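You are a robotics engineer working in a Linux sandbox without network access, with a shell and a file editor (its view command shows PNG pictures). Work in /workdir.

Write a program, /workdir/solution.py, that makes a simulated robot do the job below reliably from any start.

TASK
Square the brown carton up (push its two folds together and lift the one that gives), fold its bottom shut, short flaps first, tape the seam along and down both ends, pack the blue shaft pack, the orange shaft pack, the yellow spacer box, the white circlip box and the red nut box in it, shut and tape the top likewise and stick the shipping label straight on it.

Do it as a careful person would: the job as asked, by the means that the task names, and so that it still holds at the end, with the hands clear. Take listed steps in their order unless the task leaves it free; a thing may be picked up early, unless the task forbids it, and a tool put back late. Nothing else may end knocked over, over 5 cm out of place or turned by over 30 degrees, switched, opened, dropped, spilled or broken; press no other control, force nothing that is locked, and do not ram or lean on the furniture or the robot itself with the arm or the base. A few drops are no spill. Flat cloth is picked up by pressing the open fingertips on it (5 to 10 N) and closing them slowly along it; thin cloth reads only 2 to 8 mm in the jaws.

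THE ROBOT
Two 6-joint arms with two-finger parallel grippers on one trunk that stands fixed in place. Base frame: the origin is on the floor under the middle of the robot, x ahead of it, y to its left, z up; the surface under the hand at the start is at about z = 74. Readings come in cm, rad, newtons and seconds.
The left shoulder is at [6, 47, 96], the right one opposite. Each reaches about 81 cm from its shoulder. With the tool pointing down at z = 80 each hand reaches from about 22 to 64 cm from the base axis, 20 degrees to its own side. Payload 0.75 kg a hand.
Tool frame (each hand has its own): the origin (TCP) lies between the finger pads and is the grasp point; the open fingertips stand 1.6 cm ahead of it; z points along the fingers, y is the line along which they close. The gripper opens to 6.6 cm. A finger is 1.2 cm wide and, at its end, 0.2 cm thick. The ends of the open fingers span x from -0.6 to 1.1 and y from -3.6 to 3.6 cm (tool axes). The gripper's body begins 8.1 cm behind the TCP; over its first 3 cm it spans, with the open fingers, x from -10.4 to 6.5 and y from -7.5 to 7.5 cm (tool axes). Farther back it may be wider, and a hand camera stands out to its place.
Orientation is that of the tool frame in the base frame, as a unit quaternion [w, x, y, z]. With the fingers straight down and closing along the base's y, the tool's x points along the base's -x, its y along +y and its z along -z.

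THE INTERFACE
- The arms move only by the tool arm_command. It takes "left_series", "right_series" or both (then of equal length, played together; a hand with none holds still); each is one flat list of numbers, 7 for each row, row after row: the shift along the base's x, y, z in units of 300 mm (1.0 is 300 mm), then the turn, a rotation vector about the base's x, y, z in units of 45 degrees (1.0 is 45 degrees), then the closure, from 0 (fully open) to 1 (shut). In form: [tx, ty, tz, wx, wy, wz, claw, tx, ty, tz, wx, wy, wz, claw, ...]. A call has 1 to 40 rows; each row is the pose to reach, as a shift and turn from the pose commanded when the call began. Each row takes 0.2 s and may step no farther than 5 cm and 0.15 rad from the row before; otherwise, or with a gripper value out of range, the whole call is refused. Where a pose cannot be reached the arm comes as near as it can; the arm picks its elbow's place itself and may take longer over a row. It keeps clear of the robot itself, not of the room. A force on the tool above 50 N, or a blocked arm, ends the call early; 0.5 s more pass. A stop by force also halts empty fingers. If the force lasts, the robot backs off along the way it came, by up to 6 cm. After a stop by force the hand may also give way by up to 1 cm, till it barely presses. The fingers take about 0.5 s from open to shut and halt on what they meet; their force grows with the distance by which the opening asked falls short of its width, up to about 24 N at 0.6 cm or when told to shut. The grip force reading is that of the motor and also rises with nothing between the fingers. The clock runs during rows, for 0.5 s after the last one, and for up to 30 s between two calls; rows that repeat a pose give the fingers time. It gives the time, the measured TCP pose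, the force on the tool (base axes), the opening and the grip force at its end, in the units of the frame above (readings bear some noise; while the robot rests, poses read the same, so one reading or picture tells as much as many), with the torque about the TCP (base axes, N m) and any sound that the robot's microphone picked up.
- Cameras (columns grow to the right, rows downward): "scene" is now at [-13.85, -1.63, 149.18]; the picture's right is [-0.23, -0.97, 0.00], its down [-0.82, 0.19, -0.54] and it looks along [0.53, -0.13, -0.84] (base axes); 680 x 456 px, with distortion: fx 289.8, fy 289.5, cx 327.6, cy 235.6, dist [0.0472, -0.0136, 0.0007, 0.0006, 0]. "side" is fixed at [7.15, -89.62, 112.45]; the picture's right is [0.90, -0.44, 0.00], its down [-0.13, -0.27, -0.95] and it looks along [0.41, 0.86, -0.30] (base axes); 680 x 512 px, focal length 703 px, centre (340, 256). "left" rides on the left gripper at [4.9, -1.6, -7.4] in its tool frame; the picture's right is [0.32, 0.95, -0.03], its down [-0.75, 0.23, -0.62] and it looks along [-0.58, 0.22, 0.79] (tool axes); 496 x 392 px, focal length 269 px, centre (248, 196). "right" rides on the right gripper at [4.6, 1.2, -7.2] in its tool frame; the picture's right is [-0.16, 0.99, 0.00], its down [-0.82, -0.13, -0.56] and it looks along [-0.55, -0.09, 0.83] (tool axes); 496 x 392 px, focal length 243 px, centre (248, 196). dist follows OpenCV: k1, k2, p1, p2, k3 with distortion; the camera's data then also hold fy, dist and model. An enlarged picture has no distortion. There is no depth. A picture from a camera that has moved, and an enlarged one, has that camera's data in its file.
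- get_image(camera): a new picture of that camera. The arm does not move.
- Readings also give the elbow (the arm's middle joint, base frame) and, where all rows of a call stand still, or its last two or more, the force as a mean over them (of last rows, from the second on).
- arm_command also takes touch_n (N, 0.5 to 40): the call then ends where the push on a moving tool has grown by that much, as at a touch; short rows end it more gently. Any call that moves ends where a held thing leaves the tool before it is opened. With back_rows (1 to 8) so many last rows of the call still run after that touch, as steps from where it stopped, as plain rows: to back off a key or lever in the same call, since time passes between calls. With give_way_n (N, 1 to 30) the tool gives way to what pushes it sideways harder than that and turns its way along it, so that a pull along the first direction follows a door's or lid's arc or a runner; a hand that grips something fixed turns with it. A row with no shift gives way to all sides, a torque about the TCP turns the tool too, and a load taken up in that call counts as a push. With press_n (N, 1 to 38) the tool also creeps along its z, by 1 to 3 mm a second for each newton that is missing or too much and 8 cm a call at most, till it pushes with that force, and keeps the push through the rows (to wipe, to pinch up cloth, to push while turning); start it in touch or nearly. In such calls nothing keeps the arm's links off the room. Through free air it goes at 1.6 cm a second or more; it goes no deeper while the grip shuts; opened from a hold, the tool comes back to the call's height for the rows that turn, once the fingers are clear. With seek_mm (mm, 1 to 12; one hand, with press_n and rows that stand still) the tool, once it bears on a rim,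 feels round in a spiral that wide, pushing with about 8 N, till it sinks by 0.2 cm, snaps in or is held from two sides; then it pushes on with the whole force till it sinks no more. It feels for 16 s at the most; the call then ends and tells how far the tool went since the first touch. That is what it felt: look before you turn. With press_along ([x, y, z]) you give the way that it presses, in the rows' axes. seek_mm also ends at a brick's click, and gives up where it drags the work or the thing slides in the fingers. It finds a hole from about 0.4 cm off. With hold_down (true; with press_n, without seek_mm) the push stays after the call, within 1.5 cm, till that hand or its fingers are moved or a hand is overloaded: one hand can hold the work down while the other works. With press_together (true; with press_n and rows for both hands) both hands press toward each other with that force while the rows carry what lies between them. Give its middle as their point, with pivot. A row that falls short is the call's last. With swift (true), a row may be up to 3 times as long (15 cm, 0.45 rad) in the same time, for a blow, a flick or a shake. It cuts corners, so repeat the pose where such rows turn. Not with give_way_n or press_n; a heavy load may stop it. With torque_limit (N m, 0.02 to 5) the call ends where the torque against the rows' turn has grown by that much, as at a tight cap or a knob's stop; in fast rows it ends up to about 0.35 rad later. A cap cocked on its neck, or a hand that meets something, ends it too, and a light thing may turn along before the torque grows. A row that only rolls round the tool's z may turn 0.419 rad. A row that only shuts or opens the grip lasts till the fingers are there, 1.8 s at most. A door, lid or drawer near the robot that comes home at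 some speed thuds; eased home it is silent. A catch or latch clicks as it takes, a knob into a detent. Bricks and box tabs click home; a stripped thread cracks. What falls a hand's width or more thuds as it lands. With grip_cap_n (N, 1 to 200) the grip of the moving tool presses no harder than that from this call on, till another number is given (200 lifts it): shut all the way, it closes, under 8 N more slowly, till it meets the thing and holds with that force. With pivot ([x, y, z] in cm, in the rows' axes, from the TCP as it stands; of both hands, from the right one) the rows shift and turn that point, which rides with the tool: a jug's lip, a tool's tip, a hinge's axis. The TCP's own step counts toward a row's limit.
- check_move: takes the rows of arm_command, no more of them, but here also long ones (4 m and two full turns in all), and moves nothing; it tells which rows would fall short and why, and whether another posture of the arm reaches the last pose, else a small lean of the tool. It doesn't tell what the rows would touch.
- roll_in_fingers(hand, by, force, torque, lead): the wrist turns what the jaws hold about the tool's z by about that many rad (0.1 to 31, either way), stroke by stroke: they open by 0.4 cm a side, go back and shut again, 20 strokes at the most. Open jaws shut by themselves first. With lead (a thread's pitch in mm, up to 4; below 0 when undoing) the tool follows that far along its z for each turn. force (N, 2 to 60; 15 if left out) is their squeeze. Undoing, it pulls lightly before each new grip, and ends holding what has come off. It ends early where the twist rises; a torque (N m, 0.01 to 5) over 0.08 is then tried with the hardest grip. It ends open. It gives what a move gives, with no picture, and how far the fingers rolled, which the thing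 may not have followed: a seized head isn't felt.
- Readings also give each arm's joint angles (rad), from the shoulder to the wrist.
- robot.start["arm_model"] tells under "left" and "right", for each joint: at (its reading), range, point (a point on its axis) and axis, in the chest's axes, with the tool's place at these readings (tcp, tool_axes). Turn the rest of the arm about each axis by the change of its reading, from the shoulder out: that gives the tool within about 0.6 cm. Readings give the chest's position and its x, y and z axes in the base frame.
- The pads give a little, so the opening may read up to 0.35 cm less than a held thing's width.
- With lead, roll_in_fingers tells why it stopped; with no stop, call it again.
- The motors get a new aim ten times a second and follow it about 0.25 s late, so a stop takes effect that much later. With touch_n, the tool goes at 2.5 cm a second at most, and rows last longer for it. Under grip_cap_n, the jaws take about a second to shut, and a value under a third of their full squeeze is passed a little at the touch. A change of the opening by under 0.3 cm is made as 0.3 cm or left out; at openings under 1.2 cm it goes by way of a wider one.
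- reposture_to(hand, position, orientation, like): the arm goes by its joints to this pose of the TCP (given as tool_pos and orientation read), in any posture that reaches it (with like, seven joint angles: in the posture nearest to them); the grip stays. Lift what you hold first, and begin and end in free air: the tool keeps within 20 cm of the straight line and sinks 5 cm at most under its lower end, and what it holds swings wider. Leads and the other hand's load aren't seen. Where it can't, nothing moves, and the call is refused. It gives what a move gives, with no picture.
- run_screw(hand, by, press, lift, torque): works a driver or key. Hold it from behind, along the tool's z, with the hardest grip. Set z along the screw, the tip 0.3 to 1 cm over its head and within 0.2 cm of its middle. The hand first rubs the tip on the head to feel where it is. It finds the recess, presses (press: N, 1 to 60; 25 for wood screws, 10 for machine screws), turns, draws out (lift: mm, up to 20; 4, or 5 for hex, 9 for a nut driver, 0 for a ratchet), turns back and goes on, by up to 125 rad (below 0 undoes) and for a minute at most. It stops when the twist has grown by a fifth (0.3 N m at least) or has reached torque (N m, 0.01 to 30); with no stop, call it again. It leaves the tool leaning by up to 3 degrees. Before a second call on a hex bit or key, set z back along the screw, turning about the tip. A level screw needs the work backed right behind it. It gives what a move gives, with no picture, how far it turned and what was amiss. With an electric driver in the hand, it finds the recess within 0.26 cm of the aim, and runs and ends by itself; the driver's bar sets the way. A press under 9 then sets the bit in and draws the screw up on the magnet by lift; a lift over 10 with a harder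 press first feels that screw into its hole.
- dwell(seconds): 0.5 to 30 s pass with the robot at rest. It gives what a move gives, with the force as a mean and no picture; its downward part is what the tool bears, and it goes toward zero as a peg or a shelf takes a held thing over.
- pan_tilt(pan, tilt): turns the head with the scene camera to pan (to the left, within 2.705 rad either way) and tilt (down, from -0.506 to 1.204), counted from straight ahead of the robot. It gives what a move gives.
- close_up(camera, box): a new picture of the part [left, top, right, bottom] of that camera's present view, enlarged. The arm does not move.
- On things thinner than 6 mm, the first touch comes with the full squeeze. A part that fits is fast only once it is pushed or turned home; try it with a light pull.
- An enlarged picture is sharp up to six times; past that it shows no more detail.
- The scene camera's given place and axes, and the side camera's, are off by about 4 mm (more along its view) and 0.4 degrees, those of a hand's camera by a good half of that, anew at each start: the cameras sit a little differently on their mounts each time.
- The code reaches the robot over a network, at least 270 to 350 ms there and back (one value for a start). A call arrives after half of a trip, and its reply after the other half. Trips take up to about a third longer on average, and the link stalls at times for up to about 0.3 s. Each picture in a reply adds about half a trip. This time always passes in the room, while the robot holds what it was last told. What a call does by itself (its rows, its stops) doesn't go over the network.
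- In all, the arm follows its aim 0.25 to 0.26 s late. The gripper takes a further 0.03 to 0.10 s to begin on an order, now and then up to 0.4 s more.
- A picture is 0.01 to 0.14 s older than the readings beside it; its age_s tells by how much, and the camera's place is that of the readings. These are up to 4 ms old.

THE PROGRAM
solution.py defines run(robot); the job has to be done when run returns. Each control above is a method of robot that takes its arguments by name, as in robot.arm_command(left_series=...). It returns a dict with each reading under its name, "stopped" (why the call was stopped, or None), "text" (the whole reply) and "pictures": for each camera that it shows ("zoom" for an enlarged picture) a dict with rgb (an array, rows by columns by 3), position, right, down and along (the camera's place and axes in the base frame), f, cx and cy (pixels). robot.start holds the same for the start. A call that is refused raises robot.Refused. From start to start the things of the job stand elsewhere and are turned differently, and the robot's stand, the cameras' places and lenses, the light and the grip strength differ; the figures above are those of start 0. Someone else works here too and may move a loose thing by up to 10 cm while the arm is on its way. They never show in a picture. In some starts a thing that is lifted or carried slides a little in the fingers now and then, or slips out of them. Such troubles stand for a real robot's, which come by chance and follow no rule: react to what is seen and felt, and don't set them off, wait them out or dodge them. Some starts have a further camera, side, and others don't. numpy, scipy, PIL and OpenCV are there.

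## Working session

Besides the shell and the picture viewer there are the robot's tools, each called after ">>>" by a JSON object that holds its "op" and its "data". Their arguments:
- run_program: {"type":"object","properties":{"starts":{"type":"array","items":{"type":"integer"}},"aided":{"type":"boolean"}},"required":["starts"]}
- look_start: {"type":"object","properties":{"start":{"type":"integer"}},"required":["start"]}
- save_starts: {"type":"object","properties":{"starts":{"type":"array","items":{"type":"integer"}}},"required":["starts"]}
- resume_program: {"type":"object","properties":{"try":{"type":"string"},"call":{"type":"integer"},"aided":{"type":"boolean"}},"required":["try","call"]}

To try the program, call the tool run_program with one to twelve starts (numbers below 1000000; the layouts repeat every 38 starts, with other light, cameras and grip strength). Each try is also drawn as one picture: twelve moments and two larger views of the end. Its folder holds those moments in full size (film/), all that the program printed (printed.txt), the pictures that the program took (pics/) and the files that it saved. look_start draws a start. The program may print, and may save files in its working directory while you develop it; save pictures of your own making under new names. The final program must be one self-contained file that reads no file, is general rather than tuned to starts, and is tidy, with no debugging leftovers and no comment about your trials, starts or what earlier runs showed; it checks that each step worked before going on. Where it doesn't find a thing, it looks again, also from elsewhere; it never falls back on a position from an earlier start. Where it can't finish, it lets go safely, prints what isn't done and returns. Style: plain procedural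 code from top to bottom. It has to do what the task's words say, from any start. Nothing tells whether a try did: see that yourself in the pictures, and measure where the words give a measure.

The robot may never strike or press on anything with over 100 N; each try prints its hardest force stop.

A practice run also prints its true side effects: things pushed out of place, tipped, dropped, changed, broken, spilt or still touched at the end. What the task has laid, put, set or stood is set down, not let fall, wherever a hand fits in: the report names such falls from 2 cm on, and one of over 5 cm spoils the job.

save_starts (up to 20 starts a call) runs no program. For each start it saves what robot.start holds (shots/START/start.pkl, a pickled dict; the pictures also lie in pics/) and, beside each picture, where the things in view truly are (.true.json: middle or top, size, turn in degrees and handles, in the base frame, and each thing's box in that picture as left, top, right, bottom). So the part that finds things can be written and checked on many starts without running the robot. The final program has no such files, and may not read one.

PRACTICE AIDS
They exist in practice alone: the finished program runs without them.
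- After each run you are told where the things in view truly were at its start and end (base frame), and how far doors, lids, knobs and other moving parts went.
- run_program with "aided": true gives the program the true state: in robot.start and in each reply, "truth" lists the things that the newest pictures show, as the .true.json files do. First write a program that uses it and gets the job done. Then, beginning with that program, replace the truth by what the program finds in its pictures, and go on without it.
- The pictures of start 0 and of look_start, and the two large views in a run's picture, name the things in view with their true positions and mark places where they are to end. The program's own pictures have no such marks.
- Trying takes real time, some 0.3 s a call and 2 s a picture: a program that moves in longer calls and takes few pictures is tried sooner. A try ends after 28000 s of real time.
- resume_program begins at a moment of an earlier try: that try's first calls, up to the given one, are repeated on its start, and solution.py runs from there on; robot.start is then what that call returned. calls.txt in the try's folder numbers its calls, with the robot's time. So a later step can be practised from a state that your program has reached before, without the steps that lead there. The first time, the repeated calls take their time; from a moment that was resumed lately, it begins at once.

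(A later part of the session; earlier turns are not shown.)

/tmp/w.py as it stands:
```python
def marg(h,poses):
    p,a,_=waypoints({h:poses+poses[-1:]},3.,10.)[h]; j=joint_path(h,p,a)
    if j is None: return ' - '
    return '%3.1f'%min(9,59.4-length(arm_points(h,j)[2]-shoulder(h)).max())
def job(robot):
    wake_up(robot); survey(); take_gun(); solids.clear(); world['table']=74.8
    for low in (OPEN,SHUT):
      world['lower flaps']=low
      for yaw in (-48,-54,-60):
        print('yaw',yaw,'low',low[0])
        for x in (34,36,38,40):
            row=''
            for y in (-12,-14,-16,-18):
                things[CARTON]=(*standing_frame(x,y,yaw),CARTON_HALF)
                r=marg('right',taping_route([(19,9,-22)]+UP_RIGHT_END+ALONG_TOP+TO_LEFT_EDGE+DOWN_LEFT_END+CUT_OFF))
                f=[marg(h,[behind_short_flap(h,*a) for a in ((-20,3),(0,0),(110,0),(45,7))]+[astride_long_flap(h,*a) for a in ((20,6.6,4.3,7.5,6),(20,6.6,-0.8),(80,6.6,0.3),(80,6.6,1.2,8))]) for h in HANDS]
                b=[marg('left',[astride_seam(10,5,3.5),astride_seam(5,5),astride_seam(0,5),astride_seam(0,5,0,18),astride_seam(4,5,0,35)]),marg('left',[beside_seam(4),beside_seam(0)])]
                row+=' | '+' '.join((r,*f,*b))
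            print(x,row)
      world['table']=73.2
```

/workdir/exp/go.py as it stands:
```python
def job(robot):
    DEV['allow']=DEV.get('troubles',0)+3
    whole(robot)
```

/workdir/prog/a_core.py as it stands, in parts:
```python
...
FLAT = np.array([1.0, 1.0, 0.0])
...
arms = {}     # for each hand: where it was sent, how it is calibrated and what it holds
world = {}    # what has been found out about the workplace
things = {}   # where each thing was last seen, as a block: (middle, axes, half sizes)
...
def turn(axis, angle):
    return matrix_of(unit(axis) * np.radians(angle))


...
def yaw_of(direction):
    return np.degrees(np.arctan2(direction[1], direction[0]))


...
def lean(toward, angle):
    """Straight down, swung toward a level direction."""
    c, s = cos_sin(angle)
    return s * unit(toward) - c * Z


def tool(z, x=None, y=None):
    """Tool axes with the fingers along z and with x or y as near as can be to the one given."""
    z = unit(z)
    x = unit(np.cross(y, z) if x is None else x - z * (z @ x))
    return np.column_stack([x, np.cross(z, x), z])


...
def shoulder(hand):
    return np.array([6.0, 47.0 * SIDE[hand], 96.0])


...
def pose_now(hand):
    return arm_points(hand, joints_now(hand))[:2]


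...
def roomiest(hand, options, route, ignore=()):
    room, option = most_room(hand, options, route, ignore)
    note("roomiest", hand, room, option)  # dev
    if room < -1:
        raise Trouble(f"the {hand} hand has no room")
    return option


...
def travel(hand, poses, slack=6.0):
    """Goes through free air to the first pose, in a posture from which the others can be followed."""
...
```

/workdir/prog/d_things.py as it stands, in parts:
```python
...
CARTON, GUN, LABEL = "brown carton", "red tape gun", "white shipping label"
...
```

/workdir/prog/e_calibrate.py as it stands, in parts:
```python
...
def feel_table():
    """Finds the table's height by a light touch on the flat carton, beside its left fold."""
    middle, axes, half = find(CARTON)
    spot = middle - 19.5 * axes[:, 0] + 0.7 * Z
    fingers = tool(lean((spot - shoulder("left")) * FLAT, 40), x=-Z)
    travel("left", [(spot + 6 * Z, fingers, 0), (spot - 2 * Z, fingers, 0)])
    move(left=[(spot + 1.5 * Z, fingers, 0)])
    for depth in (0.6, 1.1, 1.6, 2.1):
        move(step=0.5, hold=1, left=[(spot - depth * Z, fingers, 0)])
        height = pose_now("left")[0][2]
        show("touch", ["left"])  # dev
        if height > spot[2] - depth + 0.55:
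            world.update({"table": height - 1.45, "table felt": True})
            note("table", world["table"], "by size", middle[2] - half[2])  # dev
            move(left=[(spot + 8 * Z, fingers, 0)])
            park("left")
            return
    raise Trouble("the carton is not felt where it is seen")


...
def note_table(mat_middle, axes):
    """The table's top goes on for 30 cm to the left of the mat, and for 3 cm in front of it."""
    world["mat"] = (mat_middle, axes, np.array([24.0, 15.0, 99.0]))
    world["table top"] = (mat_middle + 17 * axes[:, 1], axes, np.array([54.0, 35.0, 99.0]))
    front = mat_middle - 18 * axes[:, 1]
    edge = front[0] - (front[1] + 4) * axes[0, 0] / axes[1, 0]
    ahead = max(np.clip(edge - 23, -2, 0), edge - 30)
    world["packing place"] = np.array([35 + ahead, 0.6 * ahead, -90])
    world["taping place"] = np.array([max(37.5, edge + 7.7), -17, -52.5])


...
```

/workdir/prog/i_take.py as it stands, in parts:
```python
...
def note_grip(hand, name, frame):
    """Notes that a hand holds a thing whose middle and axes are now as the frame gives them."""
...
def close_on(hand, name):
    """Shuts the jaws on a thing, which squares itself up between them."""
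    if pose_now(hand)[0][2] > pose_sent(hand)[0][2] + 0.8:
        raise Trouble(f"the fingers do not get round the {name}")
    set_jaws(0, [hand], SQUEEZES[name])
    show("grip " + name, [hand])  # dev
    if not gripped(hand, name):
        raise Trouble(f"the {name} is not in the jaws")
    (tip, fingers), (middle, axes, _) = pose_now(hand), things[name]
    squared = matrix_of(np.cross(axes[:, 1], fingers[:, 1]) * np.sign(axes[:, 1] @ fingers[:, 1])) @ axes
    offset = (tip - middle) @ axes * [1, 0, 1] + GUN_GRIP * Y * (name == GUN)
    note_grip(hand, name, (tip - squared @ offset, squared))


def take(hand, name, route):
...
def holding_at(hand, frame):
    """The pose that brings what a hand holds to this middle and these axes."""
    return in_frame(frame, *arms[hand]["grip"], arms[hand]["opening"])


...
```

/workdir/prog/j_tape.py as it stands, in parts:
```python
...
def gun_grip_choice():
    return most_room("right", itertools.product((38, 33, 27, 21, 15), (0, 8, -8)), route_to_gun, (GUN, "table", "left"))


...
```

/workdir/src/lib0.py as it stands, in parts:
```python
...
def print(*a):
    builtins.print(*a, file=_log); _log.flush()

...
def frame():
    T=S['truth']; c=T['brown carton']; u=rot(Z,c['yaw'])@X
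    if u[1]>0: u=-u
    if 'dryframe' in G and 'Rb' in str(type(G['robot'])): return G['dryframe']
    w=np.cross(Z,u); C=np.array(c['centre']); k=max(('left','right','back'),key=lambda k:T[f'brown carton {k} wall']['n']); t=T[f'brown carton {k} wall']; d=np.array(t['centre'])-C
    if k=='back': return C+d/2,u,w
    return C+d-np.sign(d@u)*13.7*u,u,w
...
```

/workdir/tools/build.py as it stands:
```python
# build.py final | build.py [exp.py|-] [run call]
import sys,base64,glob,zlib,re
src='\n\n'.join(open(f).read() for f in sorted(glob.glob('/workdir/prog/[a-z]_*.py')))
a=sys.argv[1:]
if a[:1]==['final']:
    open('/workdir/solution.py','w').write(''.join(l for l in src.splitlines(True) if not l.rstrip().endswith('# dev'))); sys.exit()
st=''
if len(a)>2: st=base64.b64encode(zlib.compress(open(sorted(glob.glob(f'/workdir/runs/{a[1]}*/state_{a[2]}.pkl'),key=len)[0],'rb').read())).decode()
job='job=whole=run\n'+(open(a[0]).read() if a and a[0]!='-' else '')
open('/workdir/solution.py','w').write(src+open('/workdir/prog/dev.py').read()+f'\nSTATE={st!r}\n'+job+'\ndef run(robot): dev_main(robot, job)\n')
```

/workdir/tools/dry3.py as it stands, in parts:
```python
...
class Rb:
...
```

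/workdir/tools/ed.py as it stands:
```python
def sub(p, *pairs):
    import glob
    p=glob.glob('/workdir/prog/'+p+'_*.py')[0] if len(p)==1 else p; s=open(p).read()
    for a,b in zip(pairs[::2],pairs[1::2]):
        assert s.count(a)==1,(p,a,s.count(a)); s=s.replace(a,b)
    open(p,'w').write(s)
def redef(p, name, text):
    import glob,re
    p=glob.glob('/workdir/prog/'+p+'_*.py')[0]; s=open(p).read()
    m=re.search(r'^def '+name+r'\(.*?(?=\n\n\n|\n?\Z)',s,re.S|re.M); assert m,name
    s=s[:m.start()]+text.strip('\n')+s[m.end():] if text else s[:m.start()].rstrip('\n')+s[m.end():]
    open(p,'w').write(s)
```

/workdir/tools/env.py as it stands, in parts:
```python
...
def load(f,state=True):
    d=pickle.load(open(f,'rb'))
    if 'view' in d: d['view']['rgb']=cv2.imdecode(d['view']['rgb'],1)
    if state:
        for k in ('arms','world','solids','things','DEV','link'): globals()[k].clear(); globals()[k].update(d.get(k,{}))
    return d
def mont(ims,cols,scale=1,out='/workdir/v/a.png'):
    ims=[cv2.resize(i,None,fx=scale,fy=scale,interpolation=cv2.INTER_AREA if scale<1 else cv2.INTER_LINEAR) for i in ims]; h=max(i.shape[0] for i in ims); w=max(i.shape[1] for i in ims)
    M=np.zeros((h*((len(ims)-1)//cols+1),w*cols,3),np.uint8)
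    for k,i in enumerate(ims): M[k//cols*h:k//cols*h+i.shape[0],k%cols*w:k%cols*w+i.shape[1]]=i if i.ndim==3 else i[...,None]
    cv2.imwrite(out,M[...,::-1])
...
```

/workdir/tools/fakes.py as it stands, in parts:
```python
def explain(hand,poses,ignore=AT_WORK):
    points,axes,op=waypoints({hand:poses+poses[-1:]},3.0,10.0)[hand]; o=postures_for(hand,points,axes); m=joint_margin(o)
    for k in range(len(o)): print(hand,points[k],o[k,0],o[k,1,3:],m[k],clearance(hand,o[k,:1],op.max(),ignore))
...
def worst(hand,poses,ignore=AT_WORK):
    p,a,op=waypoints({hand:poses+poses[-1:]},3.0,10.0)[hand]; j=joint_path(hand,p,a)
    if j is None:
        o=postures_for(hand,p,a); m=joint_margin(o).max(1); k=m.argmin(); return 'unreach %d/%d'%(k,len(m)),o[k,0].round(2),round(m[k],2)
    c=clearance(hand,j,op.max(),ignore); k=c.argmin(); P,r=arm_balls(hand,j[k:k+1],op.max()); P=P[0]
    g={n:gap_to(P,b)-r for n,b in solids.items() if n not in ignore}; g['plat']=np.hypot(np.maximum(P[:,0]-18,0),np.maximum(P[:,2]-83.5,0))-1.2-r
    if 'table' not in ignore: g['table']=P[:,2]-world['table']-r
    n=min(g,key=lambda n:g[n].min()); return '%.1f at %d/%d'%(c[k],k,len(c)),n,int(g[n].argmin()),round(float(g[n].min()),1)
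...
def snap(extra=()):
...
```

```bash
cd /workdir && cat prog/l_pack.py prog/m_label.py; cat tools/w.py tools/dryall.sh
```

```text
# ------------------------------------------------------------------ packing

FLOOR = BOARD / 2 - HINGE_HEIGHTS[1]
# Where things go in the carton, as u, w and the height that they rest on: the packs side by side, the boxes in a row on them.
PACK_SLOTS = [(0, across, FLOOR) for across in (2.5, -2.5)]
BOX_SLOTS = [(way, 0, FLOOR + 2.8) for way in (8.7, -8.7, 0)]
SPREAD = (-15, -15, -15, -15)
BOX_CORNER = np.array([28.0, 32.0])   # boxes that are in the way go as near to here as they can
# Ways to take a pack or box, the easiest first: from which end, and how far the hand leans along it and across it.
MOVING_GRIPS = sorted(itertools.product((0, 180), range(-32, 57, 8), (0, 7, -7, 13, -13, 20, -20, 26, -26)),
                      key=lambda grip: abs(grip[1]) + 3 * abs(grip[2]))
LIFTING_GRIPS = [grip for grip in MOVING_GRIPS if grip[1] <= 32 and abs(grip[2]) <= 13]
DRAWING_GRIPS = sorted(itertools.product((0, 180), range(-12, 49, 12), (0, 9, -9, 18, -18, 25, -25, 31, -31)),
                       key=lambda grip: abs(grip[1] - 13) + 3 * abs(grip[2]))


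def inside_flap(hand, outward, angle, up=0.0):
    """A pose with the fingertips on the inside of a flap that leans out by this angle."""
    c, s = cos_sin(angle)
    return on_carton(outward * (CARTON_HALF - 0.9 + 6 * s) + (4.9 + 6 * c + up) * Z, tool(lean(-X, 35), x=X), 0, hand)


def splay_flaps():
    """Bends the upper flaps outward, opposite ones at once, to give a hand room between them."""
    see_standing()
    rows = [(X, -30, 5)] + [(outward, angle) for outward in (X, -Y) for angle in (-25, 0, 20, 36, 37, 36, 10, -25)] + [(-Y, -25, 5)]
    routes = come_to_carton(lambda: {hand: [inside_flap(hand, *row) for row in rows] for hand in HANDS})
    along(routes, 1, None, step=0.9)
    for hand in HANDS:
        park(hand)
    see_standing(SPREAD, OPEN)
    if max(world["upper flaps"][::2]) > -4:
        raise Trouble("the flaps do not stay apart")


@functools.cache
def leaning_fingers(end, slant, sideways):
    return turn(Z, end) @ turn(X, sideways) @ tool(lean(X, slant), x=-X)


def around(block, end, slant, sideways, back=0.0, offset=0.0, play=1.8):
    """A pose with a finger on each side of a pack or box. The hand leans by slant along it and by sideways across it."""
    half = block[2]
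    opening = min(2 * half[1] + play, FULL_OPENING)
    fingers = leaning_fingers(end, slant, sideways)
    lowest = 0.55 + (opening / 2 - 0.6) * abs(cos_sin(sideways)[1]) + 0.6 * abs(cos_sin(slant)[1])
    depth = 0.4 + min(half[2] - lowest, 0.8)
    return in_frame(block, [offset, 0, 0.4] - (depth / fingers[2, 2] + back) * fingers[:, 2], fingers, opening)


def route_around(block, grip, offset=0.0):
    return [around(block, *grip, back, offset, play) for back, play in ((10, 1.8), (3.5, 1.8), (0, 1.8), (0, 0.8))]


def likely_grips(hand, name, block, grips, offset, weight):
    """Those of the grips that a hand has the reach, the strength and the room for."""
    fingers = block[1] @ np.array([leaning_fingers(*grip) for grip in grips])
    tips = block[0] + offset * block[1][:, 0] + 0.4 * Z - fingers[:, :, 2] / fingers[:, 2:, 2] / 2
    joints = postures_for(hand, tips, fingers)
    fit = (joint_margin(joints).max(1) > 0.08) & (strength_to_spare(hand, tips, fingers, weight) > 0.3)
    if fit.any():
        fit[fit] = clearance(hand, joints[fit, 0], 2 * block[2][1] + 1, (name, "table", *HANDS)) > 0
    return list(itertools.compress(grips, fit))


def room_to_grip(hand, name, block, grip):
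    """How much room a hand has to take a pack or box that lies like this block."""
    return room_along(hand, route_around(block, grip) + [around((block[0] + 5 * Z, *block[1:]), *grip)], (name, "table", *HANDS))


def route_into(hand, name, slot, slant, pitch, carried_at, opening):
    """Poses that lower a thing, whose middle is at carried_at in the tool's axes, into a slot. The hand leans to the carton's middle."""
    inward, half = SIDE[hand] * X, things[name][2]
    fingers = turn(X, 4.6 * slot[1]) @ tool(lean(inward, slant), x=-inward)
    return [on_carton(slot + (half[2] + 0.3 + 0.1 * abs(slot[1]) + up) * Z - fingers @ carried_at, fingers, opening)
            for up in (15 - slot[2] + half[0] * abs(cos_sin(pitch)[1]), 2, 0)]


def packing_plan(name, block, slots, reserve=0.0):
    """The best hand, grip, slot and slant in the carton for a thing that lies like this block, or None."""
    @functools.cache
    def room_at_table(hand, grip):
        return room_to_grip(hand, name, block, grip)

    @functools.cache
    def room_in_carton(hand, slot, slant, pitch):
        return room_along(hand, route_into(hand, name, slot, slant, pitch, -0.8 * Z, 2 * block[2][1] + 1), ("table", *HANDS))

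    def awkwardness(hand, grip, slot, slant):
        roll = 4.6 * slot[1] * SIDE[hand] - grip[2]
        return abs(grip[1]) + 3 * abs(grip[2]) + abs(roll) + 5 * abs(slant - grip[1]) + 40 * slots.index(slot) * (name in BOXES)

    plans = sorted(((hand, grip, slot, grip[1] + pitch) for hand in HANDS
                    for grip in likely_grips(hand, name, block, LIFTING_GRIPS, 0, WEIGHTS[name] + 0.4 * reserve)
                    for slot in slots for pitch in (0, -8, 8, -16)), key=lambda plan: awkwardness(*plan))
    for least in (1.0, 0.2 + 0.7 * reserve):
        for hand, grip, slot, slant in plans:
            if room_at_table(hand, grip) > least and room_in_carton(hand, slot, slant, slant - grip[1]) > least / 2 - 0.2:
                return hand, grip, slot, slant
    return None


def drawn(block, offset, swing, pull, lift=0.0):
    """Where a pack that is held at an offset from its middle lies, when it is swung round its other end, pulled and lifted."""
    (middle, axes, half), end = block, np.sign(offset)
    turned = axes @ turn(Z, swing) @ turn(Y, -end * np.degrees(lift / (2 * half[0])))
    return middle + end * ((half[0] + pull) * turned[:, 0] - half[0] * axes[:, 0]), turned, half


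def stages_of(name, draws):
    """How a pack lies before and after each stroke (swing, pull) of the draws (hand, offset, strokes)."""
    stages = [things[name]]
    for _, offset, strokes in draws:
        for stroke in strokes:
            stages.append(drawn(stages[-1], offset, *stroke))
    return stages


def drawing_route(name, draw, grip):
    """Poses that take a pack near one end, draw it over the table and leave it."""
    offset, stages = draw[1], stages_of(name, [draw])
    return (route_around(stages[0], grip, offset) + [around(drawn(block, offset, 0, 0, 1.3), *grip, 0, offset, 0.8) for block in stages]
            + [around(stages[-1], *grip, back, offset, 0.8) for back in (0, 0.3, 6)])


def outline_of(block):
    middle, axes, half = block
    return middle + np.array([[x, y, 0] for x in np.linspace(-1, 1, 2 + int(half[0])) for y in (-1, 0, 1)]) * half @ axes.T


def gap_to_others(name, block):
    return gap_to(outline_of(block), all_but(name)).min()


def trips(before, after, offset):
    """Whether the end of a pack that lies on the table would be pushed against the mat's edge."""
    gaps = [gap_to(middle - np.sign(offset) * half[0] * axes[:, 0], [world["mat"]]) for middle, axes, half in (before, after)]
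    return gaps[0] > -2 and gaps[1] < min(gaps[0], 2)


def drawing_plan(name, slots):
    """Searches for draws that bring a pack to where it can be lifted. Gives them and the grip for the first, or None."""
    first_gap, first_grips, queue, seen = gap_to_others(name, things[name]) - 0.4, {}, [], set()

    def offer(effort, block, grips, draws):
        way_to_go = min(length((block[0] - shoulder(hand)) * FLAT) for hand in HANDS)
        heapq.heappush(queue, (effort + way_to_go, draws, effort, block, grips))

    def offer_new_draws(effort, block, draws):
        for hand, share in itertools.product(HANDS, (0.88, -0.88, 0.6, -0.6) if name in PACKS else (0.6, -0.6)):
            offer(effort + 18 - 12 * abs(share), block, DRAWING_GRIPS, draws + [(hand, share * block[2][0], ())])

    @functools.cache
    def best_grip(draw):
        return most_room(draw[0], first_grips[draw], lambda *grip: drawing_route(name, draw, grip), (name, "table", *HANDS), 0.3)

    offer_new_draws(0, things[name], [])
    while queue and len(seen) < 6000:
        _, draws, effort, block, grips = heapq.heappop(queue)
        hand, offset, strokes = draws[-1]
        state = (hand, offset, not strokes, *np.round(block[0] / 2), round(yaw_of(block[1][:, 0]) / 8))
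        if state in seen or gap_to_others(name, block) < min(1.6 if draws[1:] else 0.8, first_gap):
            continue
        if draws[1:] and best_grip(draws[0])[0] < -0.4:
            continue
        seen.add(state)
        grips = likely_grips(hand, name, block, grips, offset, 0)
        if not grips:
            continue
        first_grips.setdefault(draws[0], grips)
        for swing, pull in ((8, 0), (-8, 0), (0, 3), (0, -3)):
            after = drawn(block, offset, swing, pull)
            if pull >= 0 or not trips(block, after, offset):
                offer(effort + 1 + 2 * (pull < 0), after, grips, draws[:-1] + [(hand, offset, (*strokes, (swing, pull)))])
        if strokes:
            offer_new_draws(effort + abs(grips[0][2]) / 6, block, draws)
            if packing_plan(name, block, slots, 1.0) and best_grip(draws[0])[0] > -0.4:
                note("search", len(seen), len(draws))  # dev
                return draws, best_grip(draws[0])[1]
    note("search", len(seen), "failed")  # dev
    return None


def cleared_drawing_plan(name, slots):
    """Moves the boxes off the way that a thing is best drawn along, and gives the plan for drawing it."""
    boxes = {box: solids.pop(box) for box in BOXES if box in solids}
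    plan = drawing_plan(name, slots)
    solids.update(boxes)
    for margin in (3, 9) if plan else ():
        clear_boxes([(middle, axes, half + margin) for middle, axes, half in stages_of(name, plan[0])], 1)
        if among_boxes := drawing_plan(name, slots):
            return among_boxes
    raise Trouble(f"the {name} is out of reach")


def draw_nearer(name, slots):
    """A pack is too heavy to lift at arm's length, so it is first drawn nearer by one end."""
    draws, grip = cleared_drawing_plan(name, slots)
    hand = draws[0][0]
    note("draw", name, hand, draws[0][1], "".join({8: "L", -8: "R", 3: "p", -3: "X"}[sum(s)] for s in draws[0][2]), grip)  # dev
    park(OTHER[hand])
    travel(hand, drawing_route(name, draws[0], grip))
    check_unmoved(hand, name)
    route = drawing_route(name, draws[0], grip)
    move(step=0.9, hold=1, **{hand: route[1:4]})
    set_jaws(0, [hand], SQUEEZES[name])
    show("end grip", [hand])  # dev
    move(step=0.4, hold=1, push={hand: WEIGHTS[name] / 2 * Z}, **{hand: [(*route[4][:2], 0)]})
    move(step=0.8, swing=3, **{hand: [(*pose[:2], 0) for pose in route[5:-3]]})
    show("drawn", [hand])  # dev
    move(step=0.4, push={hand: 0 * Z}, **{hand: [(*route[-3][:2], 0)]})
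    move(hold=3, **{hand: [(*route[-2][:2], 5.5)]})
    move(**{hand: [(*route[-1][:2], 5.5)]})
    note_place(name, stages_of(name, draws[:1])[-1])
    note("expected", things[name][0], yaw_of(things[name][1][:, 0]))  # dev
    if not confirmed(name, look(hand)):
        park(hand)
        find(name)


def moving_plan(name, suits):
    """The hand, grip and block with which a box gets to a free spot that suits(block), near to the left arm, or None."""
    def with_fingers(block):
        return (*block[:2], block[2] + 1.6 * Y)

    middle, _, half = things[name]
    others = [with_fingers(things[box]) for box in BOXES if box != name and box in solids]
    spots = np.array(sorted(itertools.product(range(22, 60), range(-10, 51), [middle[2]]), key=lambda spot: length(spot[:2] - BOX_CORNER)))
    spots = spots[(gap_to(spots, [world["table top"]]) < -3.2) & (gap_to(spots, all_but(name)) > 4.5)]
    for least, hand in itertools.product((0.5, -1), HANDS):
        grips = {(*grip[:2], 0): grip for grip in MOVING_GRIPS[::-1] if room_to_grip(hand, name, things[name], grip) > least}
        for spot, yaw in itertools.product(spots if grips else (), (90, -90, 60, -120, 120, -60, 0, 180)):
            goal = (spot, turn(Z, yaw), half)
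            if gap_to(outline_of(goal), others).min() > 1 and gap_to_others(name, with_fingers(goal)) > 1 and suits(goal):
                for squared in likely_grips(hand, name, goal, [grip for grip in MOVING_GRIPS if grip in grips], 0, 0):
                    if room_to_grip(hand, name, goal, squared) > 0.7:
                        return hand, grips[squared], goal
    return None


def move_aside(name, hand, grip, goal):
    note("aside", name, hand, grip, things[name][0], goal[0], yaw_of(goal[1][:, 0]))  # dev
    take(hand, name, lambda: route_around(things[name], grip))
    put_down(hand, goal)
    park(hand)


def well_placed(name, zones, margin, block):
    """Whether a box would be out of the zones, and could be taken while the carton stands open at the packing place."""
    if gap_to(outline_of(block), zones).min() < margin:
        return False
    x, y, yaw = world["packing place"]
    present, solids[CARTON] = solids[CARTON], carton_blocks([x, y, world["table"] + CARTON_HALF[2]], turn(Z, yaw), SPREAD, SHUT)
    within_reach = any(room_to_grip("left", name, block, grip) > 0.8 for grip in likely_grips("left", name, block, MOVING_GRIPS, 0, 0))
    solids[CARTON] = present
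    return within_reach


def clear_boxes(zones, rounds):
    """Moves the boxes out of the zones. From the second round on, all are moved closer together to make room."""
    boxes = sorted((name for name in BOXES if name in solids), key=lambda name: length(things[name][0][:2] - BOX_CORNER))
    for k, name in enumerate(boxes * rounds):
        misplaced = [box for box in boxes if not well_placed(box, zones, 0, things[box])]
        if name in misplaced or (misplaced and k >= len(boxes)):
            plan = moving_plan(name, functools.partial(well_placed, name, zones, 0.7))
            if plan and (name in misplaced or length(plan[2][0] - things[name][0]) > 1.2):
                move_aside(name, *plan)


def make_room():
    """Moves the boxes away from where the carton is going to be handled."""
    for name in BOXES:
        find(name)
    middle, axes, half = find(CARTON)
    needed = [(middle - 24 * axes[:, 0], axes, np.array([4.0, 3.0, 9.0])), (middle - 22 * axes[:, 0], axes, np.array([3.5, 13.5, 9.0])),
              (*standing_frame(*world["packing place"]), CARTON_HALF + [2, 2, 20])]
    clear_boxes(needed, 3)
    if any(gap_to(outline_of(things[name]), needed).min() < -1 for name in BOXES):
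        raise Trouble("a box is in the carton's way")


def pack(name):
    """Puts a pack or box into one of the free slots."""
    slots = [slot for slot in (PACK_SLOTS if name in PACKS else BOX_SLOTS) if slot not in world["packed"].values()]
    see_standing()
    find(name)
    for _ in range(7):
        plan = packing_plan(name, things[name], slots)
        if plan:
            break
        if name in BOXES and (detour := moving_plan(name, lambda block: packing_plan(name, block, slots))):
            move_aside(name, *detour)
        else:
            draw_nearer(name, slots)
    if not plan:
        raise Trouble(f"no hand can bring the {name} to the carton")
    hand, grip, slot, slant = plan
    note("plan", name, plan)  # dev
    park(OTHER[hand])
    take(hand, name, lambda: route_around(things[name], grip))

    def route():
        return route_into(hand, name, slot, slant, slant - grip[1], arms[hand]["weight point"], 0)

    travel(hand, route())
    see_in_hand(hand)
    see_standing()
    above, nearly, down = route()
    move(step=1, hold=1, **{hand: [above, nearly]})
    move(step=0.4, hold=1, **{hand: [down]})
    show("down", [hand]); dev_inside(hand)  # dev
    if pose_now(hand)[0][2] > down[0][2] + 1.4 or not gripped(hand, name):
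        raise Trouble(f"the {name} does not get down into the carton")
    release(hand, min(2 * things[name][2][1] + 1.2, FULL_OPENING))
    world["packed"][name] = slot
    move(step=1.2, **{hand: [shifted(hand, above[0] - down[0])]})
    dev_inside(hand)  # dev
    park(hand)
# ------------------------------------------------------------------ the label

LABEL_EDGE, LABEL_PINCH, LABEL_ACROSS = 5.7, 1.2, 3.4   # from its middle to its free edge; how much is pinched; its w on the carton


def at_label_edge(roll, slant, back=0.0, up=0.0, opening=0.0):
    """A pose with one finger above the label's free edge and the other below it."""
    return in_frame(things[LABEL], [LABEL_PINCH - LABEL_EDGE - back, 0, up], tool(lean(X, slant), y=roll * Z), opening)


def peeling_route(roll, slant):
    return ([at_label_edge(roll, slant, back, up, 2.6) for back, up in ((5, 4), (3, 0), (0, 0))]
            + [at_label_edge(roll, slant, back, up) for back, up in ((1, 1), (2, 3), (4, 6), (6, 13))])


def laying_label(roll, way, up, dip=45.0, opening=0.0, askew=(0.0, 0.0)):
    """The left hand's pose over the carton. askew is how far the label is swung and shifted in the fingers."""
    fingers = tool(lean(X, 90 - dip), y=roll * Z)
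    return on_carton([way, LABEL_ACROSS, CARTON_HALF[2] + up] - askew[1] * fingers[:, 0], fingers @ turn(Y, -askew[0]), opening)


def see_label_in_hand(roll):
    """How far the drooping label is swung and shifted in the fingers, or None if it does not show there."""
    tip, fingers = pose_now("left")

    def shape(numbers):
        swing, shift, slide, *droops = numbers
        axes = fingers @ turn(Y, swing)
        steps = [axes @ turn(X, roll * droop)[:, 2] * 2 * LABEL_EDGE / 3 for droop in np.cumsum([0, *droops])]
        spine = np.cumsum([tip + axes @ [shift, 0, slide - LABEL_PINCH], *steps], 0)
        return [np.vstack([spine[k:k + 2] + side * HALF_SIZES[LABEL][1] * axes[:, 0] for side in (-1, 1)]) for k in range(3)]

    view = look_closely(tip + 5 * fingers[:, 2], 10)
    numbers, agreement, seen = best_fit(view, "white", hidden_part(view), shape, [[swing, 0, 0, 20, 6] for swing in (0, 8, -8, 16, -16, 25, -25)],
                                        [8, 0.6, 0.5, 8, 4])
    dev_view("label", view, parts=shape(numbers)); note("label in hand", numbers, agreement, seen)  # dev
    return numbers[:2] if agreement > 0.7 and seen > 0.4 else None


def label_lies_straight():
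    middle, axes, _ = things[CARTON]

    def shape(numbers):
        return [corners_of(middle + axes @ [*numbers[:2], CARTON_HALF[2]], axes @ turn(Z, numbers[2]), HALF_SIZES[LABEL])]

    view = look_closely(corners_of(*things[CARTON]), 0)
    numbers, agreement, _ = best_fit(view, "white", hidden_part(view), shape, list(itertools.product((-2, 0, 2), (1, 3, 5), (-15, 0, 15))), [2, 2, 10], 0.25)
    dev_view("label", view, parts=shape(numbers)); note("label lies", numbers, agreement)  # dev
    return agreement > 0.7 and abs(numbers[2]) < 10


def press_label(way):
    """Presses on the label with both right fingertips, and keeps pressing."""
    route = [on_carton([way + up / 3, LABEL_ACROSS, CARTON_HALF[2] + 0.3 + up], tool(lean(-X, 25), x=X), 4.0) for up in (3, 0)]
    if length(pose_sent("right")[0] - route[0][0]) > 8:
        travel("right", route)
    move(step=0.8, right=route)
    exert(right=-9 * Z)


def stop_pressing():
    exert(right=0 * Z)
    move(right=[shifted("right", 3 * Z)])


def peel_label():
    """Peels the label off its feeder and brings it over the carton. Gives the hand's roll, and how askew the label is in it."""
    find(LABEL)
    rolls = sorted((1, -1), key=lambda roll: -room_along("left", [laying_label(roll, -3, up) for up in (12, 2)], AT_WORK))
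    roll, slant = roomiest("left", itertools.product(rolls, (65, 60, 55, 50)), peeling_route, (LABEL,))
    travel("left", peeling_route(roll, slant))
    check_unmoved("left", LABEL)
    routes = {"left": peeling_route(roll, slant)}
    along(routes, 1, 3, step=0.8, hold=1)
    set_jaws(0, ["left"])
    along(routes, 3, None, step=0.7)
    arms["left"]["load"] = np.array([[0, -1.5 * roll, 6, 5.5]])
    del solids[LABEL][0]
    travel("left", [laying_label(roll, -4, 11, 15), laying_label(roll, -3, 12), laying_label(roll, -3.6, 2)])
    dev_label("shown")  # dev
    askew = see_label_in_hand(roll)
    if askew is None and confirmed(LABEL, look_closely(corners_of(*things[LABEL]), 5)):
        raise Trouble("the label is still on its feeder")
    return roll, (0, 0) if askew is None else askew


def stick_label():
    """Lays the label beside the seam, its free end first, and presses it on."""
    see_shut()
    roll, askew = peel_label()
    see_shut()
    move(left=[laying_label(roll, -3, 12, askew=askew)])
    move(step=0.7, left=[laying_label(roll, way, up, askew=askew) for way, up in ((-3, 7), (-3.6, 4), (-3.6, 2))])
    dev_label("laid")  # dev
    press_label(4.3)
    set_jaws(1.6, ["left"])
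    move(step=0.6, left=[laying_label(roll, way, up, opening=1.6, askew=askew) for way, up in ((-6.5, 3.5), (-11, 8))])
    let_go_of_load("left")
    park("left")
    for way in (0.3, -3.7):
        stop_pressing()
        press_label(way)
    stop_pressing()
    park("right")
    dev_label("stuck")  # dev
    see_shut()
    if not label_lies_straight():
        print("Not done: the label does not lie straight on the carton.")
def note(*a):
    if a[0]=='roomiest':
        r=[x for x in a[1:] if isinstance(x,float)]
        if min(r)<float(os.environ.get('R',0)): print(DEV.get('stage','')[:12],*map(_f,a[1:]))
    if V and re.search(V,str(a[0])): print(*map(_f,a))
def dev_steps(steps):
    for h in HANDS: arms[h]['strength']=float(os.environ.get('S',126))
    return [s for s in steps if not (os.environ.get('NP') and 'packing the' in s[0])]
def dev_trouble(t): raise t
job=run
#!/bin/bash
# dryall.sh exp.py [starts]: two processes; output sorted in /tmp/all.txt
cd /workdir; E=$1; shift; S=${@:-$(seq 0 37)}; export OMP_NUM_THREADS=1 OPENBLAS_NUM_THREADS=1; rm -f /tmp/dry_*.txt
echo $S | tr ' ' '\n' | xargs -P2 -I{} sh -c "timeout ${T:-200} python3 -u tools/dry3.py $E {} > /tmp/dry_{}.txt 2>&1"
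for s in $S; do echo "[$s] $(sed 's/ shaft pack//; s/ spacer box\| circlip box\| nut box//; s/.run:[0-9]*., //g; s/.dev_trouble:[0-9]*., //; s/^ *//' /tmp/dry_$s.txt | tr '\n' ';')"; done > /tmp/all.txt
```

```bash
cd /workdir && cat > /tmp/e.py <<'EOF'
exec(open('/workdir/tools/ed.py').read())
sub('e','''    spot = middle - 19.5 * axes[:, 0] + 0.7 * Z
    fingers = tool(lean((spot - shoulder("left")) * FLAT, 40), x=-Z)
    travel("left", [(spot + 6 * Z, fingers, 0), (spot - 2 * Z, fingers, 0)])
''','''
    def route(slant, across):
        spot = middle + axes @ [-19.5, across, 0.7]
        return [(spot + up * Z, tool(lean((spot - shoulder("left")) * FLAT, slant), x=-Z), 0) for up in (6, 0, -2)]

    poses = route(*roomiest("left", itertools.product((40, 50, 58), (0, -4, -9)), route, (CARTON, "table")))
    spot, fingers, _ = poses[1]
    travel("left", poses)
''')
EOF
python3 /tmp/e.py; cat tools/fakes.py | cut -c1-220
```

```text
def explain(hand,poses,ignore=AT_WORK):
    points,axes,op=waypoints({hand:poses+poses[-1:]},3.0,10.0)[hand]; o=postures_for(hand,points,axes); m=joint_margin(o)
    for k in range(len(o)): print(hand,points[k],o[k,0],o[k,1,3:],m[k],clearance(hand,o[k,:1],op.max(),ignore))
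if os.environ.get('X'):
    _mr=most_room
    def most_room(hand,options,route,ignore=(),enough=1.5):
        options=list(options); r=_mr(hand,options,route,ignore,enough)
        if r[0]<0: print(r); explain(hand,route(*r[1]),ignore); sys.exit()
        return r
def spotted(n,*a):
    note_place(n,things[n]); return True
def dev_gun(*a): pass
def gripped(*a): return True
def heard(s): return 9
def see_in_hand(h): pass
def dev_inside(h): pass
def worst(hand,poses,ignore=AT_WORK):
    p,a,op=waypoints({hand:poses+poses[-1:]},3.0,10.0)[hand]; j=joint_path(hand,p,a)
    if j is None:
        o=postures_for(hand,p,a); m=joint_margin(o).max(1); k=m.argmin(); return 'unreach %d/%d'%(k,len(m)),o[k,0].round(2),round(m[k],2)
    c=clearance(hand,j,op.max(),ignore); k=c.argmin(); P,r=arm_balls(hand,j[k:k+1],op.max()); P=P[0]
    g={n:gap_to(P,b)-r for n,b in solids.items() if n not in ignore}; g['plat']=np.hypot(np.maximum(P[:,0]-18,0),np.maximum(P[:,2]-83.5,0))-1.2-r
    if 'table' not in ignore: g['table']=P[:,2]-world['table']-r
    n=min(g,key=lambda n:g[n].min()); return '%.1f at %d/%d'%(c[k],k,len(c)),n,int(g[n].argmin()),round(float(g[n].min()),1)
def dev_label(t): pass

def snap(extra=()):
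    k=4; im=np.full((290,400,3),255,np.uint8)
    def px(p): return np.int32(np.c_[(55-p[:,1])*k,(86-p[:,0])*k])
    def poly(b,c,t=-1):
        h=cv2.convexHull(px(corners_of(*b))); cv2.fillConvexPoly(im,h,c) if t<0 else cv2.polylines(im,[h],True,c,1)
    col={'blue':(0,80,255),'orange':(255,140,0),'yellow':(220,200,0),'white':(150,150,150),'red':(230,0,0),'brown':(200,160,110)}
    poly(world['table top'],(232,232,240)); poly(world['mat'],(200,230,200))
    for n in things:
        for b in solids.get(n,[]): poly(b,(40,40,40) if n==LABEL else col[n.split()[0]],1 if b[2][2]<0.1 else -1)
    for P in ('packing place','taping place'): poly((*standing_frame(*world[P]),CARTON_HALF),(0,150,0),1)
    for b in extra: poly(b,(255,0,255),1)
    for h in HANDS: cv2.circle(im,px(shoulder(h)[None])[0].tolist(),int(58*k),(170,170,255),1)
    cv2.putText(im,str(Rb.s),(3,285),0,0.6,(0,0,0),2); cv2.rectangle(im,(0,0),(399,289),(0,0,0),1); np.save(f'/tmp/snap_{Rb.s}.npy',im)
confirmed=spotted
def tape_shows(v,spots): return np.ones(len(spots),bool)
def see_label_in_hand(r): return (0,0)
def label_lies_straight(): return True
```

```bash
cd /workdir && cat > /tmp/e.py <<'EOF'
exec(open('/workdir/tools/ed.py').read())
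sub('e','"table": height - 1.45,','"table": height - 1.06 + 0.6 * fingers[2, 0],')
EOF
python3 /tmp/e.py; time NP=1 T=80 tools/dryall.sh tools/w.py; grep -v ' ok ' /tmp/all.txt | cut -c1-600
```

```text
[0] left -1.43 (40 -9);0 TROUBLE the left hand has no room ['survey:33', 'feel_table:128', 'roomiest:450'];
[20] 20 TROUBLE the right arm does not reach ['seal:144', 'put_down:104', 'travel:543'];
[32] left -1.50 (40 0);32 TROUBLE the left hand has no room ['survey:33', 'feel_table:128', 'roomiest:450'];
[33] left -1.25 (40 -4);33 TROUBLE the left hand has no room ['survey:33', 'feel_table:128', 'roomiest:450'];
[36] 36 TROUBLE a box is in the carton's way ['make_room:279'];
real	1m58.041s
user	3m45.205s
sys	0m3.516s
```

```bash
cd /workdir && cat > /tmp/x.py <<'EOF'
exec(open('/workdir/tools/w.py').read())
_r=roomiest
def roomiest(hand,options,route,ignore=()):
    for o in options: print(o,worst(hand,route(*o),ignore))
    sys.exit()
EOF
for s in 0 32 19; do python3 tools/dry3.py /tmp/x.py $s; done
```

```text
(40, 0) ('-1.5 at 3/5', 'white circlip box', 16, -1.5)
(40, -4) ('-1.5 at 3/5', 'white circlip box', 17, -1.5)
(40, -9) ('-1.4 at 2/5', 'plat', 12, -1.4)
(50, 0) ('-3.3 at 3/5', 'white circlip box', 17, -3.3)
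(50, -4) ('-3.3 at 3/5', 'white circlip box', 17, -3.3)
(50, -9) ('-2.0 at 2/5', 'plat', 12, -2.0)
(58, 0) ('-2.7 at 2/5', 'white circlip box', 17, -2.7)
(58, -4) ('-2.7 at 2/5', 'white circlip box', 17, -2.7)
(58, -9) ('-2.3 at 3/5', 'plat', 22, -2.3)
(40, 0) ('-1.5 at 3/5', 'white circlip box', 16, -1.5)
(40, -4) ('-1.5 at 3/5', 'white circlip box', 16, -1.5)
(40, -9) ('-1.5 at 3/5', 'white circlip box', 17, -1.5)
(50, 0) ('-2.4 at 3/5', 'white circlip box', 16, -2.4)
(50, -4) ('-3.3 at 3/5', 'white circlip box', 16, -3.3)
(50, -9) ('-1.7 at 3/5', 'white circlip box', 17, -1.7)
(58, 0) ('-2.6 at 2/5', 'white circlip box', 16, -2.6)
(58, -4) ('-2.7 at 2/5', 'white circlip box', 16, -2.7)
(58, -9) ('-2.2 at 3/5', 'plat', 22, -2.2)
(40, 0) ('unreach 3/5', array([ 0.95,  1.21,  0.71,  0.  ,  0.53, -0.  ]), np.float64(0.01))
(40, -4) ('0.2 at 3/5', 'yellow spacer box', 16, 0.2)
(40, -9) ('-1.6 at 3/5', 'yellow spacer box', 16, -1.6)
(50, 0) ('2.4 at 3/5', 'yellow spacer box', 12, 2.4)
(50, -4) ('-0.3 at 3/5', 'yellow spacer box', 16, -0.3)
(50, -9) ('-3.3 at 3/5', 'yellow spacer box', 16, -3.3)
(58, 0) ('1.5 at 3/5', 'yellow spacer box', 12, 1.5)
(58, -4) ('-0.7 at 3/5', 'yellow spacer box', 13, -0.7)
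(58, -9) ('-2.8 at 2/5', 'yellow spacer box', 16, -2.8)
```

```bash
cd /workdir && sed -i 's/itertools.product((40, 50, 58), (0, -4, -9)), route/itertools.product((40, 30, 50, 20), (0, -4, -9)), route/' prog/e_calibrate.py && cat > /tmp/x.py <<'EOF'
exec(open('/workdir/tools/w.py').read())
_pd=put_down
def put_down(hand,frame):
    if arms[hand]['holds']==GUN:
        print(gun_grip_choice(), things[GUN][0], yaw_of(things[GUN][1][:,0]))
        explain(hand,[holding_at(hand,(frame[0]+up*Z,frame[1])) for up in (10,3,0)]); sys.exit()
    _pd(hand,frame)
def dev_trouble(t):
    middle, axes, half = things[CARTON]
    snap([(middle - 24 * axes[:, 0], axes, np.array([4.0, 3.0, 9.0])), (middle - 22 * axes[:, 0], axes, np.array([3.5, 13.5, 9.0]))]); cv2.imwrite('/workdir/v/a.png',cv2.resize(np.load(f'/tmp/snap_{Rb.s}.npy')[...,::-1],None,fx=2,fy=2)); raise t
EOF
NP=1 python3 tools/dry3.py /tmp/x.py 20; V=aside NP=1 python3 tools/dry3.py /tmp/x.py 36
```

```text
(np.float64(2.860205170046571), (38, 8)) [ 49.32 -43.47  76.6 ] 2.6481227213941394
right [ 46.1  -45.32  85.2 ] [0.04 0.07 2.4  0.48 0.01 2.66] [-2.66 -0.01 -0.48] [0.4  0.39] [8.87]
right [ 46.1  -45.32  82.87] [0.04 0.15 2.42 3.09 0.08 0.05] [-0.05 -0.08 -3.1 ] [-0.04 -0.04] [6.54]
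right [ 46.1  -45.32  80.53] [0.04 0.23 2.43 3.12 0.18 0.02] [-0.03 -0.18 -3.12] [-0.06 -0.07] [4.2]
right [ 46.1  -45.32  78.2 ] [0.04 0.32 2.43 3.12 0.26 0.01] [-0.02 -0.26 -3.13] [-0.07 -0.08] [1.87]
right [ 46.1  -45.32  75.2 ] [0.04 0.43 2.42 3.13 0.37 0.01] [-0.01 -0.37 -3.14] [-0.08 -0.08] [-1.13]
right [ 46.1  -45.32  75.2 ] [0.04 0.43 2.42 3.13 0.37 0.01] [-0.01 -0.37 -3.14] [-0.08 -0.08] [-1.13]
aside red nut box left (0 0 0) [34.3  17.7  75.86] [33.   25.   75.86] 90.00
aside white circlip box left (0 0 0) [47.2  13.4  75.86] [42.   25.   75.86] 90.00
36 TROUBLE a box is in the carton's way ['run:57', 'dev_trouble:10', 'run:53', 'make_room:279']
```

View /workdir/v/a.png

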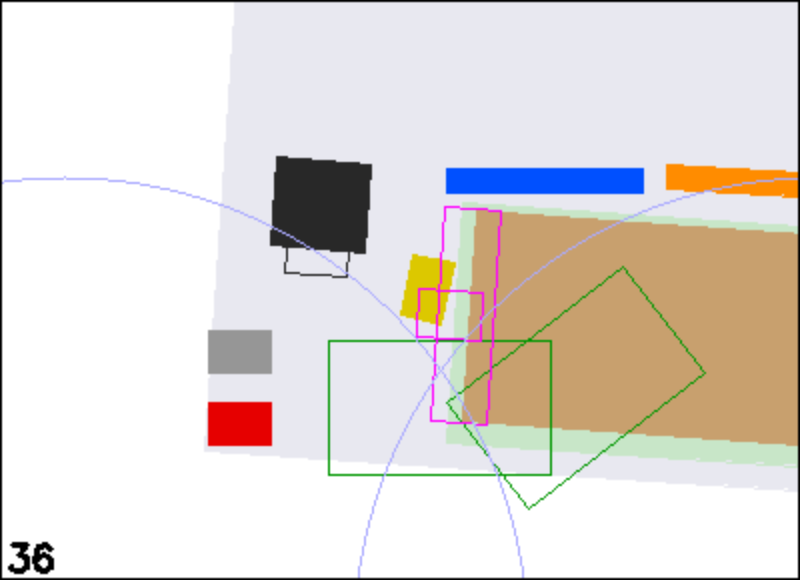

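```bash
cd /workdir && cat > /tmp/e.py <<'EOF'
exec(open('/workdir/tools/ed.py').read())
sub('i','''    note_grip(hand, name, (tip - squared @ offset, squared))
''','''    note_grip(hand, name, (tip - squared @ offset, squared))
    things[name] = middle + (tip - squared @ offset - middle) * FLAT, turn(Z, yaw_of(squared[:, 0])), half
''','(tip, fingers), (middle, axes, _) = pose_now(hand), things[name]','(tip, fingers), (middle, axes, half) = pose_now(hand), things[name]')
sub('e','np.array([35 + ahead, 0.6 * ahead, -90])','np.array([35 + ahead, min(0.6 * ahead, max(mat_middle[1] + 19, -4)), -90])')
EOF
python3 /tmp/e.py; cat > /tmp/x.py <<'EOF'
exec(open('/workdir/tools/w.py').read())
def make_room():
    print(world['mat'][0][:2].round(), round(yaw_of(world['mat'][1][:,0])), world['packing place'][:2].round(1), world['taping place'][0].round(1)); sys.exit()
EOF
NP=1 tools/dryall.sh /tmp/x.py; cat /tmp/all.txt | tr -d '\n' | sed 's/  */ /g'
```

```text
[0] [ 36. -16.] -94 [33. -1.2] 37.5;[1] [ 46. -13.] -81 [35. 0.] 37.5;[2] [42. -8.] -95 [35. 0.] 37.5;[3] [ 47. -10.] -86 [35. 0.] 37.5;[4] [ 44. -26.] -89 [35. -4.] 37.5;[5] [46. -6.] -76 [35. 0.] 37.5;[6] [ 41. -10.] -97 [35. 0.] 37.5;[7] [40. -8.] -91 [34.1 -0.6] 37.5;[8] [ 43. -26.] -94 [35. -4.] 37.5;[9] [47. -3.] -90 [35. 0.] 37.5;[10] [ 39. -23.] -102 [35. -4.] 37.5;[11] [ 38. -15.] -100 [33.2 -1.1] 37.5;[12] [ 39. -17.] -103 [35. 0.] 37.5;[13] [ 41. -16.] -86 [33.9 -0.7] 37.5;[14] [43. -8.] -87 [35. 0.] 37.5;[15] [ 50. -11.] -85 [36.6 0.9] 39.3;[16] [ 36. -14.] -94 [33. -1.2] 37.5;[17] [ 44. -13.] -88 [35. 0.] 37.5;[18] [47. -8.] -85 [35. 0.] 37.5;[19] [ 43. -27.] -98 [35. -4.] 37.5;[20] [44. -9.] -88 [35. 0.] 37.5;[21] [ 48. -10.] -81 [35. 0.] 37.5;[22] [ 42. -13.] -87 [35. 0.] 37.5;[23] [ 34. -10.] -91 [33. -1.2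] 37.5;[24] [ 37. -24.] -102 [35. -4.] 37.5;[25] [ 45. -11.] -84 [35. 0.] 37.5;[26] [ 43. -13.] -91 [35. 0.] 37.5;[27] [ 38. -19.] -96 [33.6 -0.8] 37.5;[28] [41. -5.] -89 [35. 0.] 37.5;[29] [ 40. -20.] -94 [35. -1.1] 37.5;[30] [48. -4.] -91 [35. 0.] 37.5;[31] [ 38. -24.] -104 [35. -4.] 37.5;[32] [43. -1.] -84 [35. 0.] 37.5;[33] [45. -3.] -94 [35. 0.] 37.5;[34] [ 44. -10.] -80 [35. 0.] 37.5;[35] [ 39. -19.] -97 [34.4 -0.5] 37.5;[36] [ 44. -26.] -94 [35. -4.] 37.5;[37] [ 41. -25.] -104 [35. -4.] 37.5;
```

```bash
cd /workdir && R=0.0 NP=1 T=80 tools/dryall.sh tools/w.py 0 32 33 20 36 4 8 10 19 24 31 37; cat /tmp/all.txt | cut -c1-400
```

```text
[0] turning it o left -0.00 (0 17);0 ok 858 303 6.8;
[32] squaring the 5.39 (20 0) -0.32 25 1.97 4;32 ok 900 313 6.0;
[33] 33 ok 870 306 6.7;
[20] 20 ok 846 292 5.4;
[36] turning it o left -0.11 (0 17);36 ok 872 303 6.6;
[4] 4 ok 964 337 7.5;
[8] 8 ok 899 314 6.2;
[10] squaring the 0.89 (36 40) -1.50 25 -99.00 0;squaring the 2.16 (20 20) -0.74 25 1.23 0;squaring the 1.96 (30 40) 1.89 25 -99.00 0;squaring the 1.75 (36 40) -0.35 25 -99.00 0;10 ok 895 319 6.7;
[19] squaring the -99.00 (20 0) 2.78 33 -99.00 0;squaring the 2.14 (30 40) 2.49 33 -1.28 0;turning it o left -0.05 (0 17);19 ok 935 327 6.3;
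[24] squaring the 1.56 (25 40) -1.70 25 -99.00 0;24 ok 969 340 6.7;
[31] turning it o left -0.11 (0 17);31 ok 876 305 6.4;
[37] squaring the 0.41 (36 40) 0.79 25 -99.00 0;squaring the 1.63 (30 20) 1.62 29 -0.23 2;squaring the 1.69 (20 20) 1.95 33 -0.03 4;squaring the 1.23 (36 40) 0.50 25 -99.00 0;squaring the 1.64 (25 0) 5.82 33 -0.12 8;standing it  right -0.36 (49 10);37 ok 909 322 7.3;
```

```bash
cd /workdir && python3 tools/build.py exp/go.py && (T=400 nohup tools/dryall.sh tools/w.py >/dev/null 2>&1 &)
```

```text
(no output)
```

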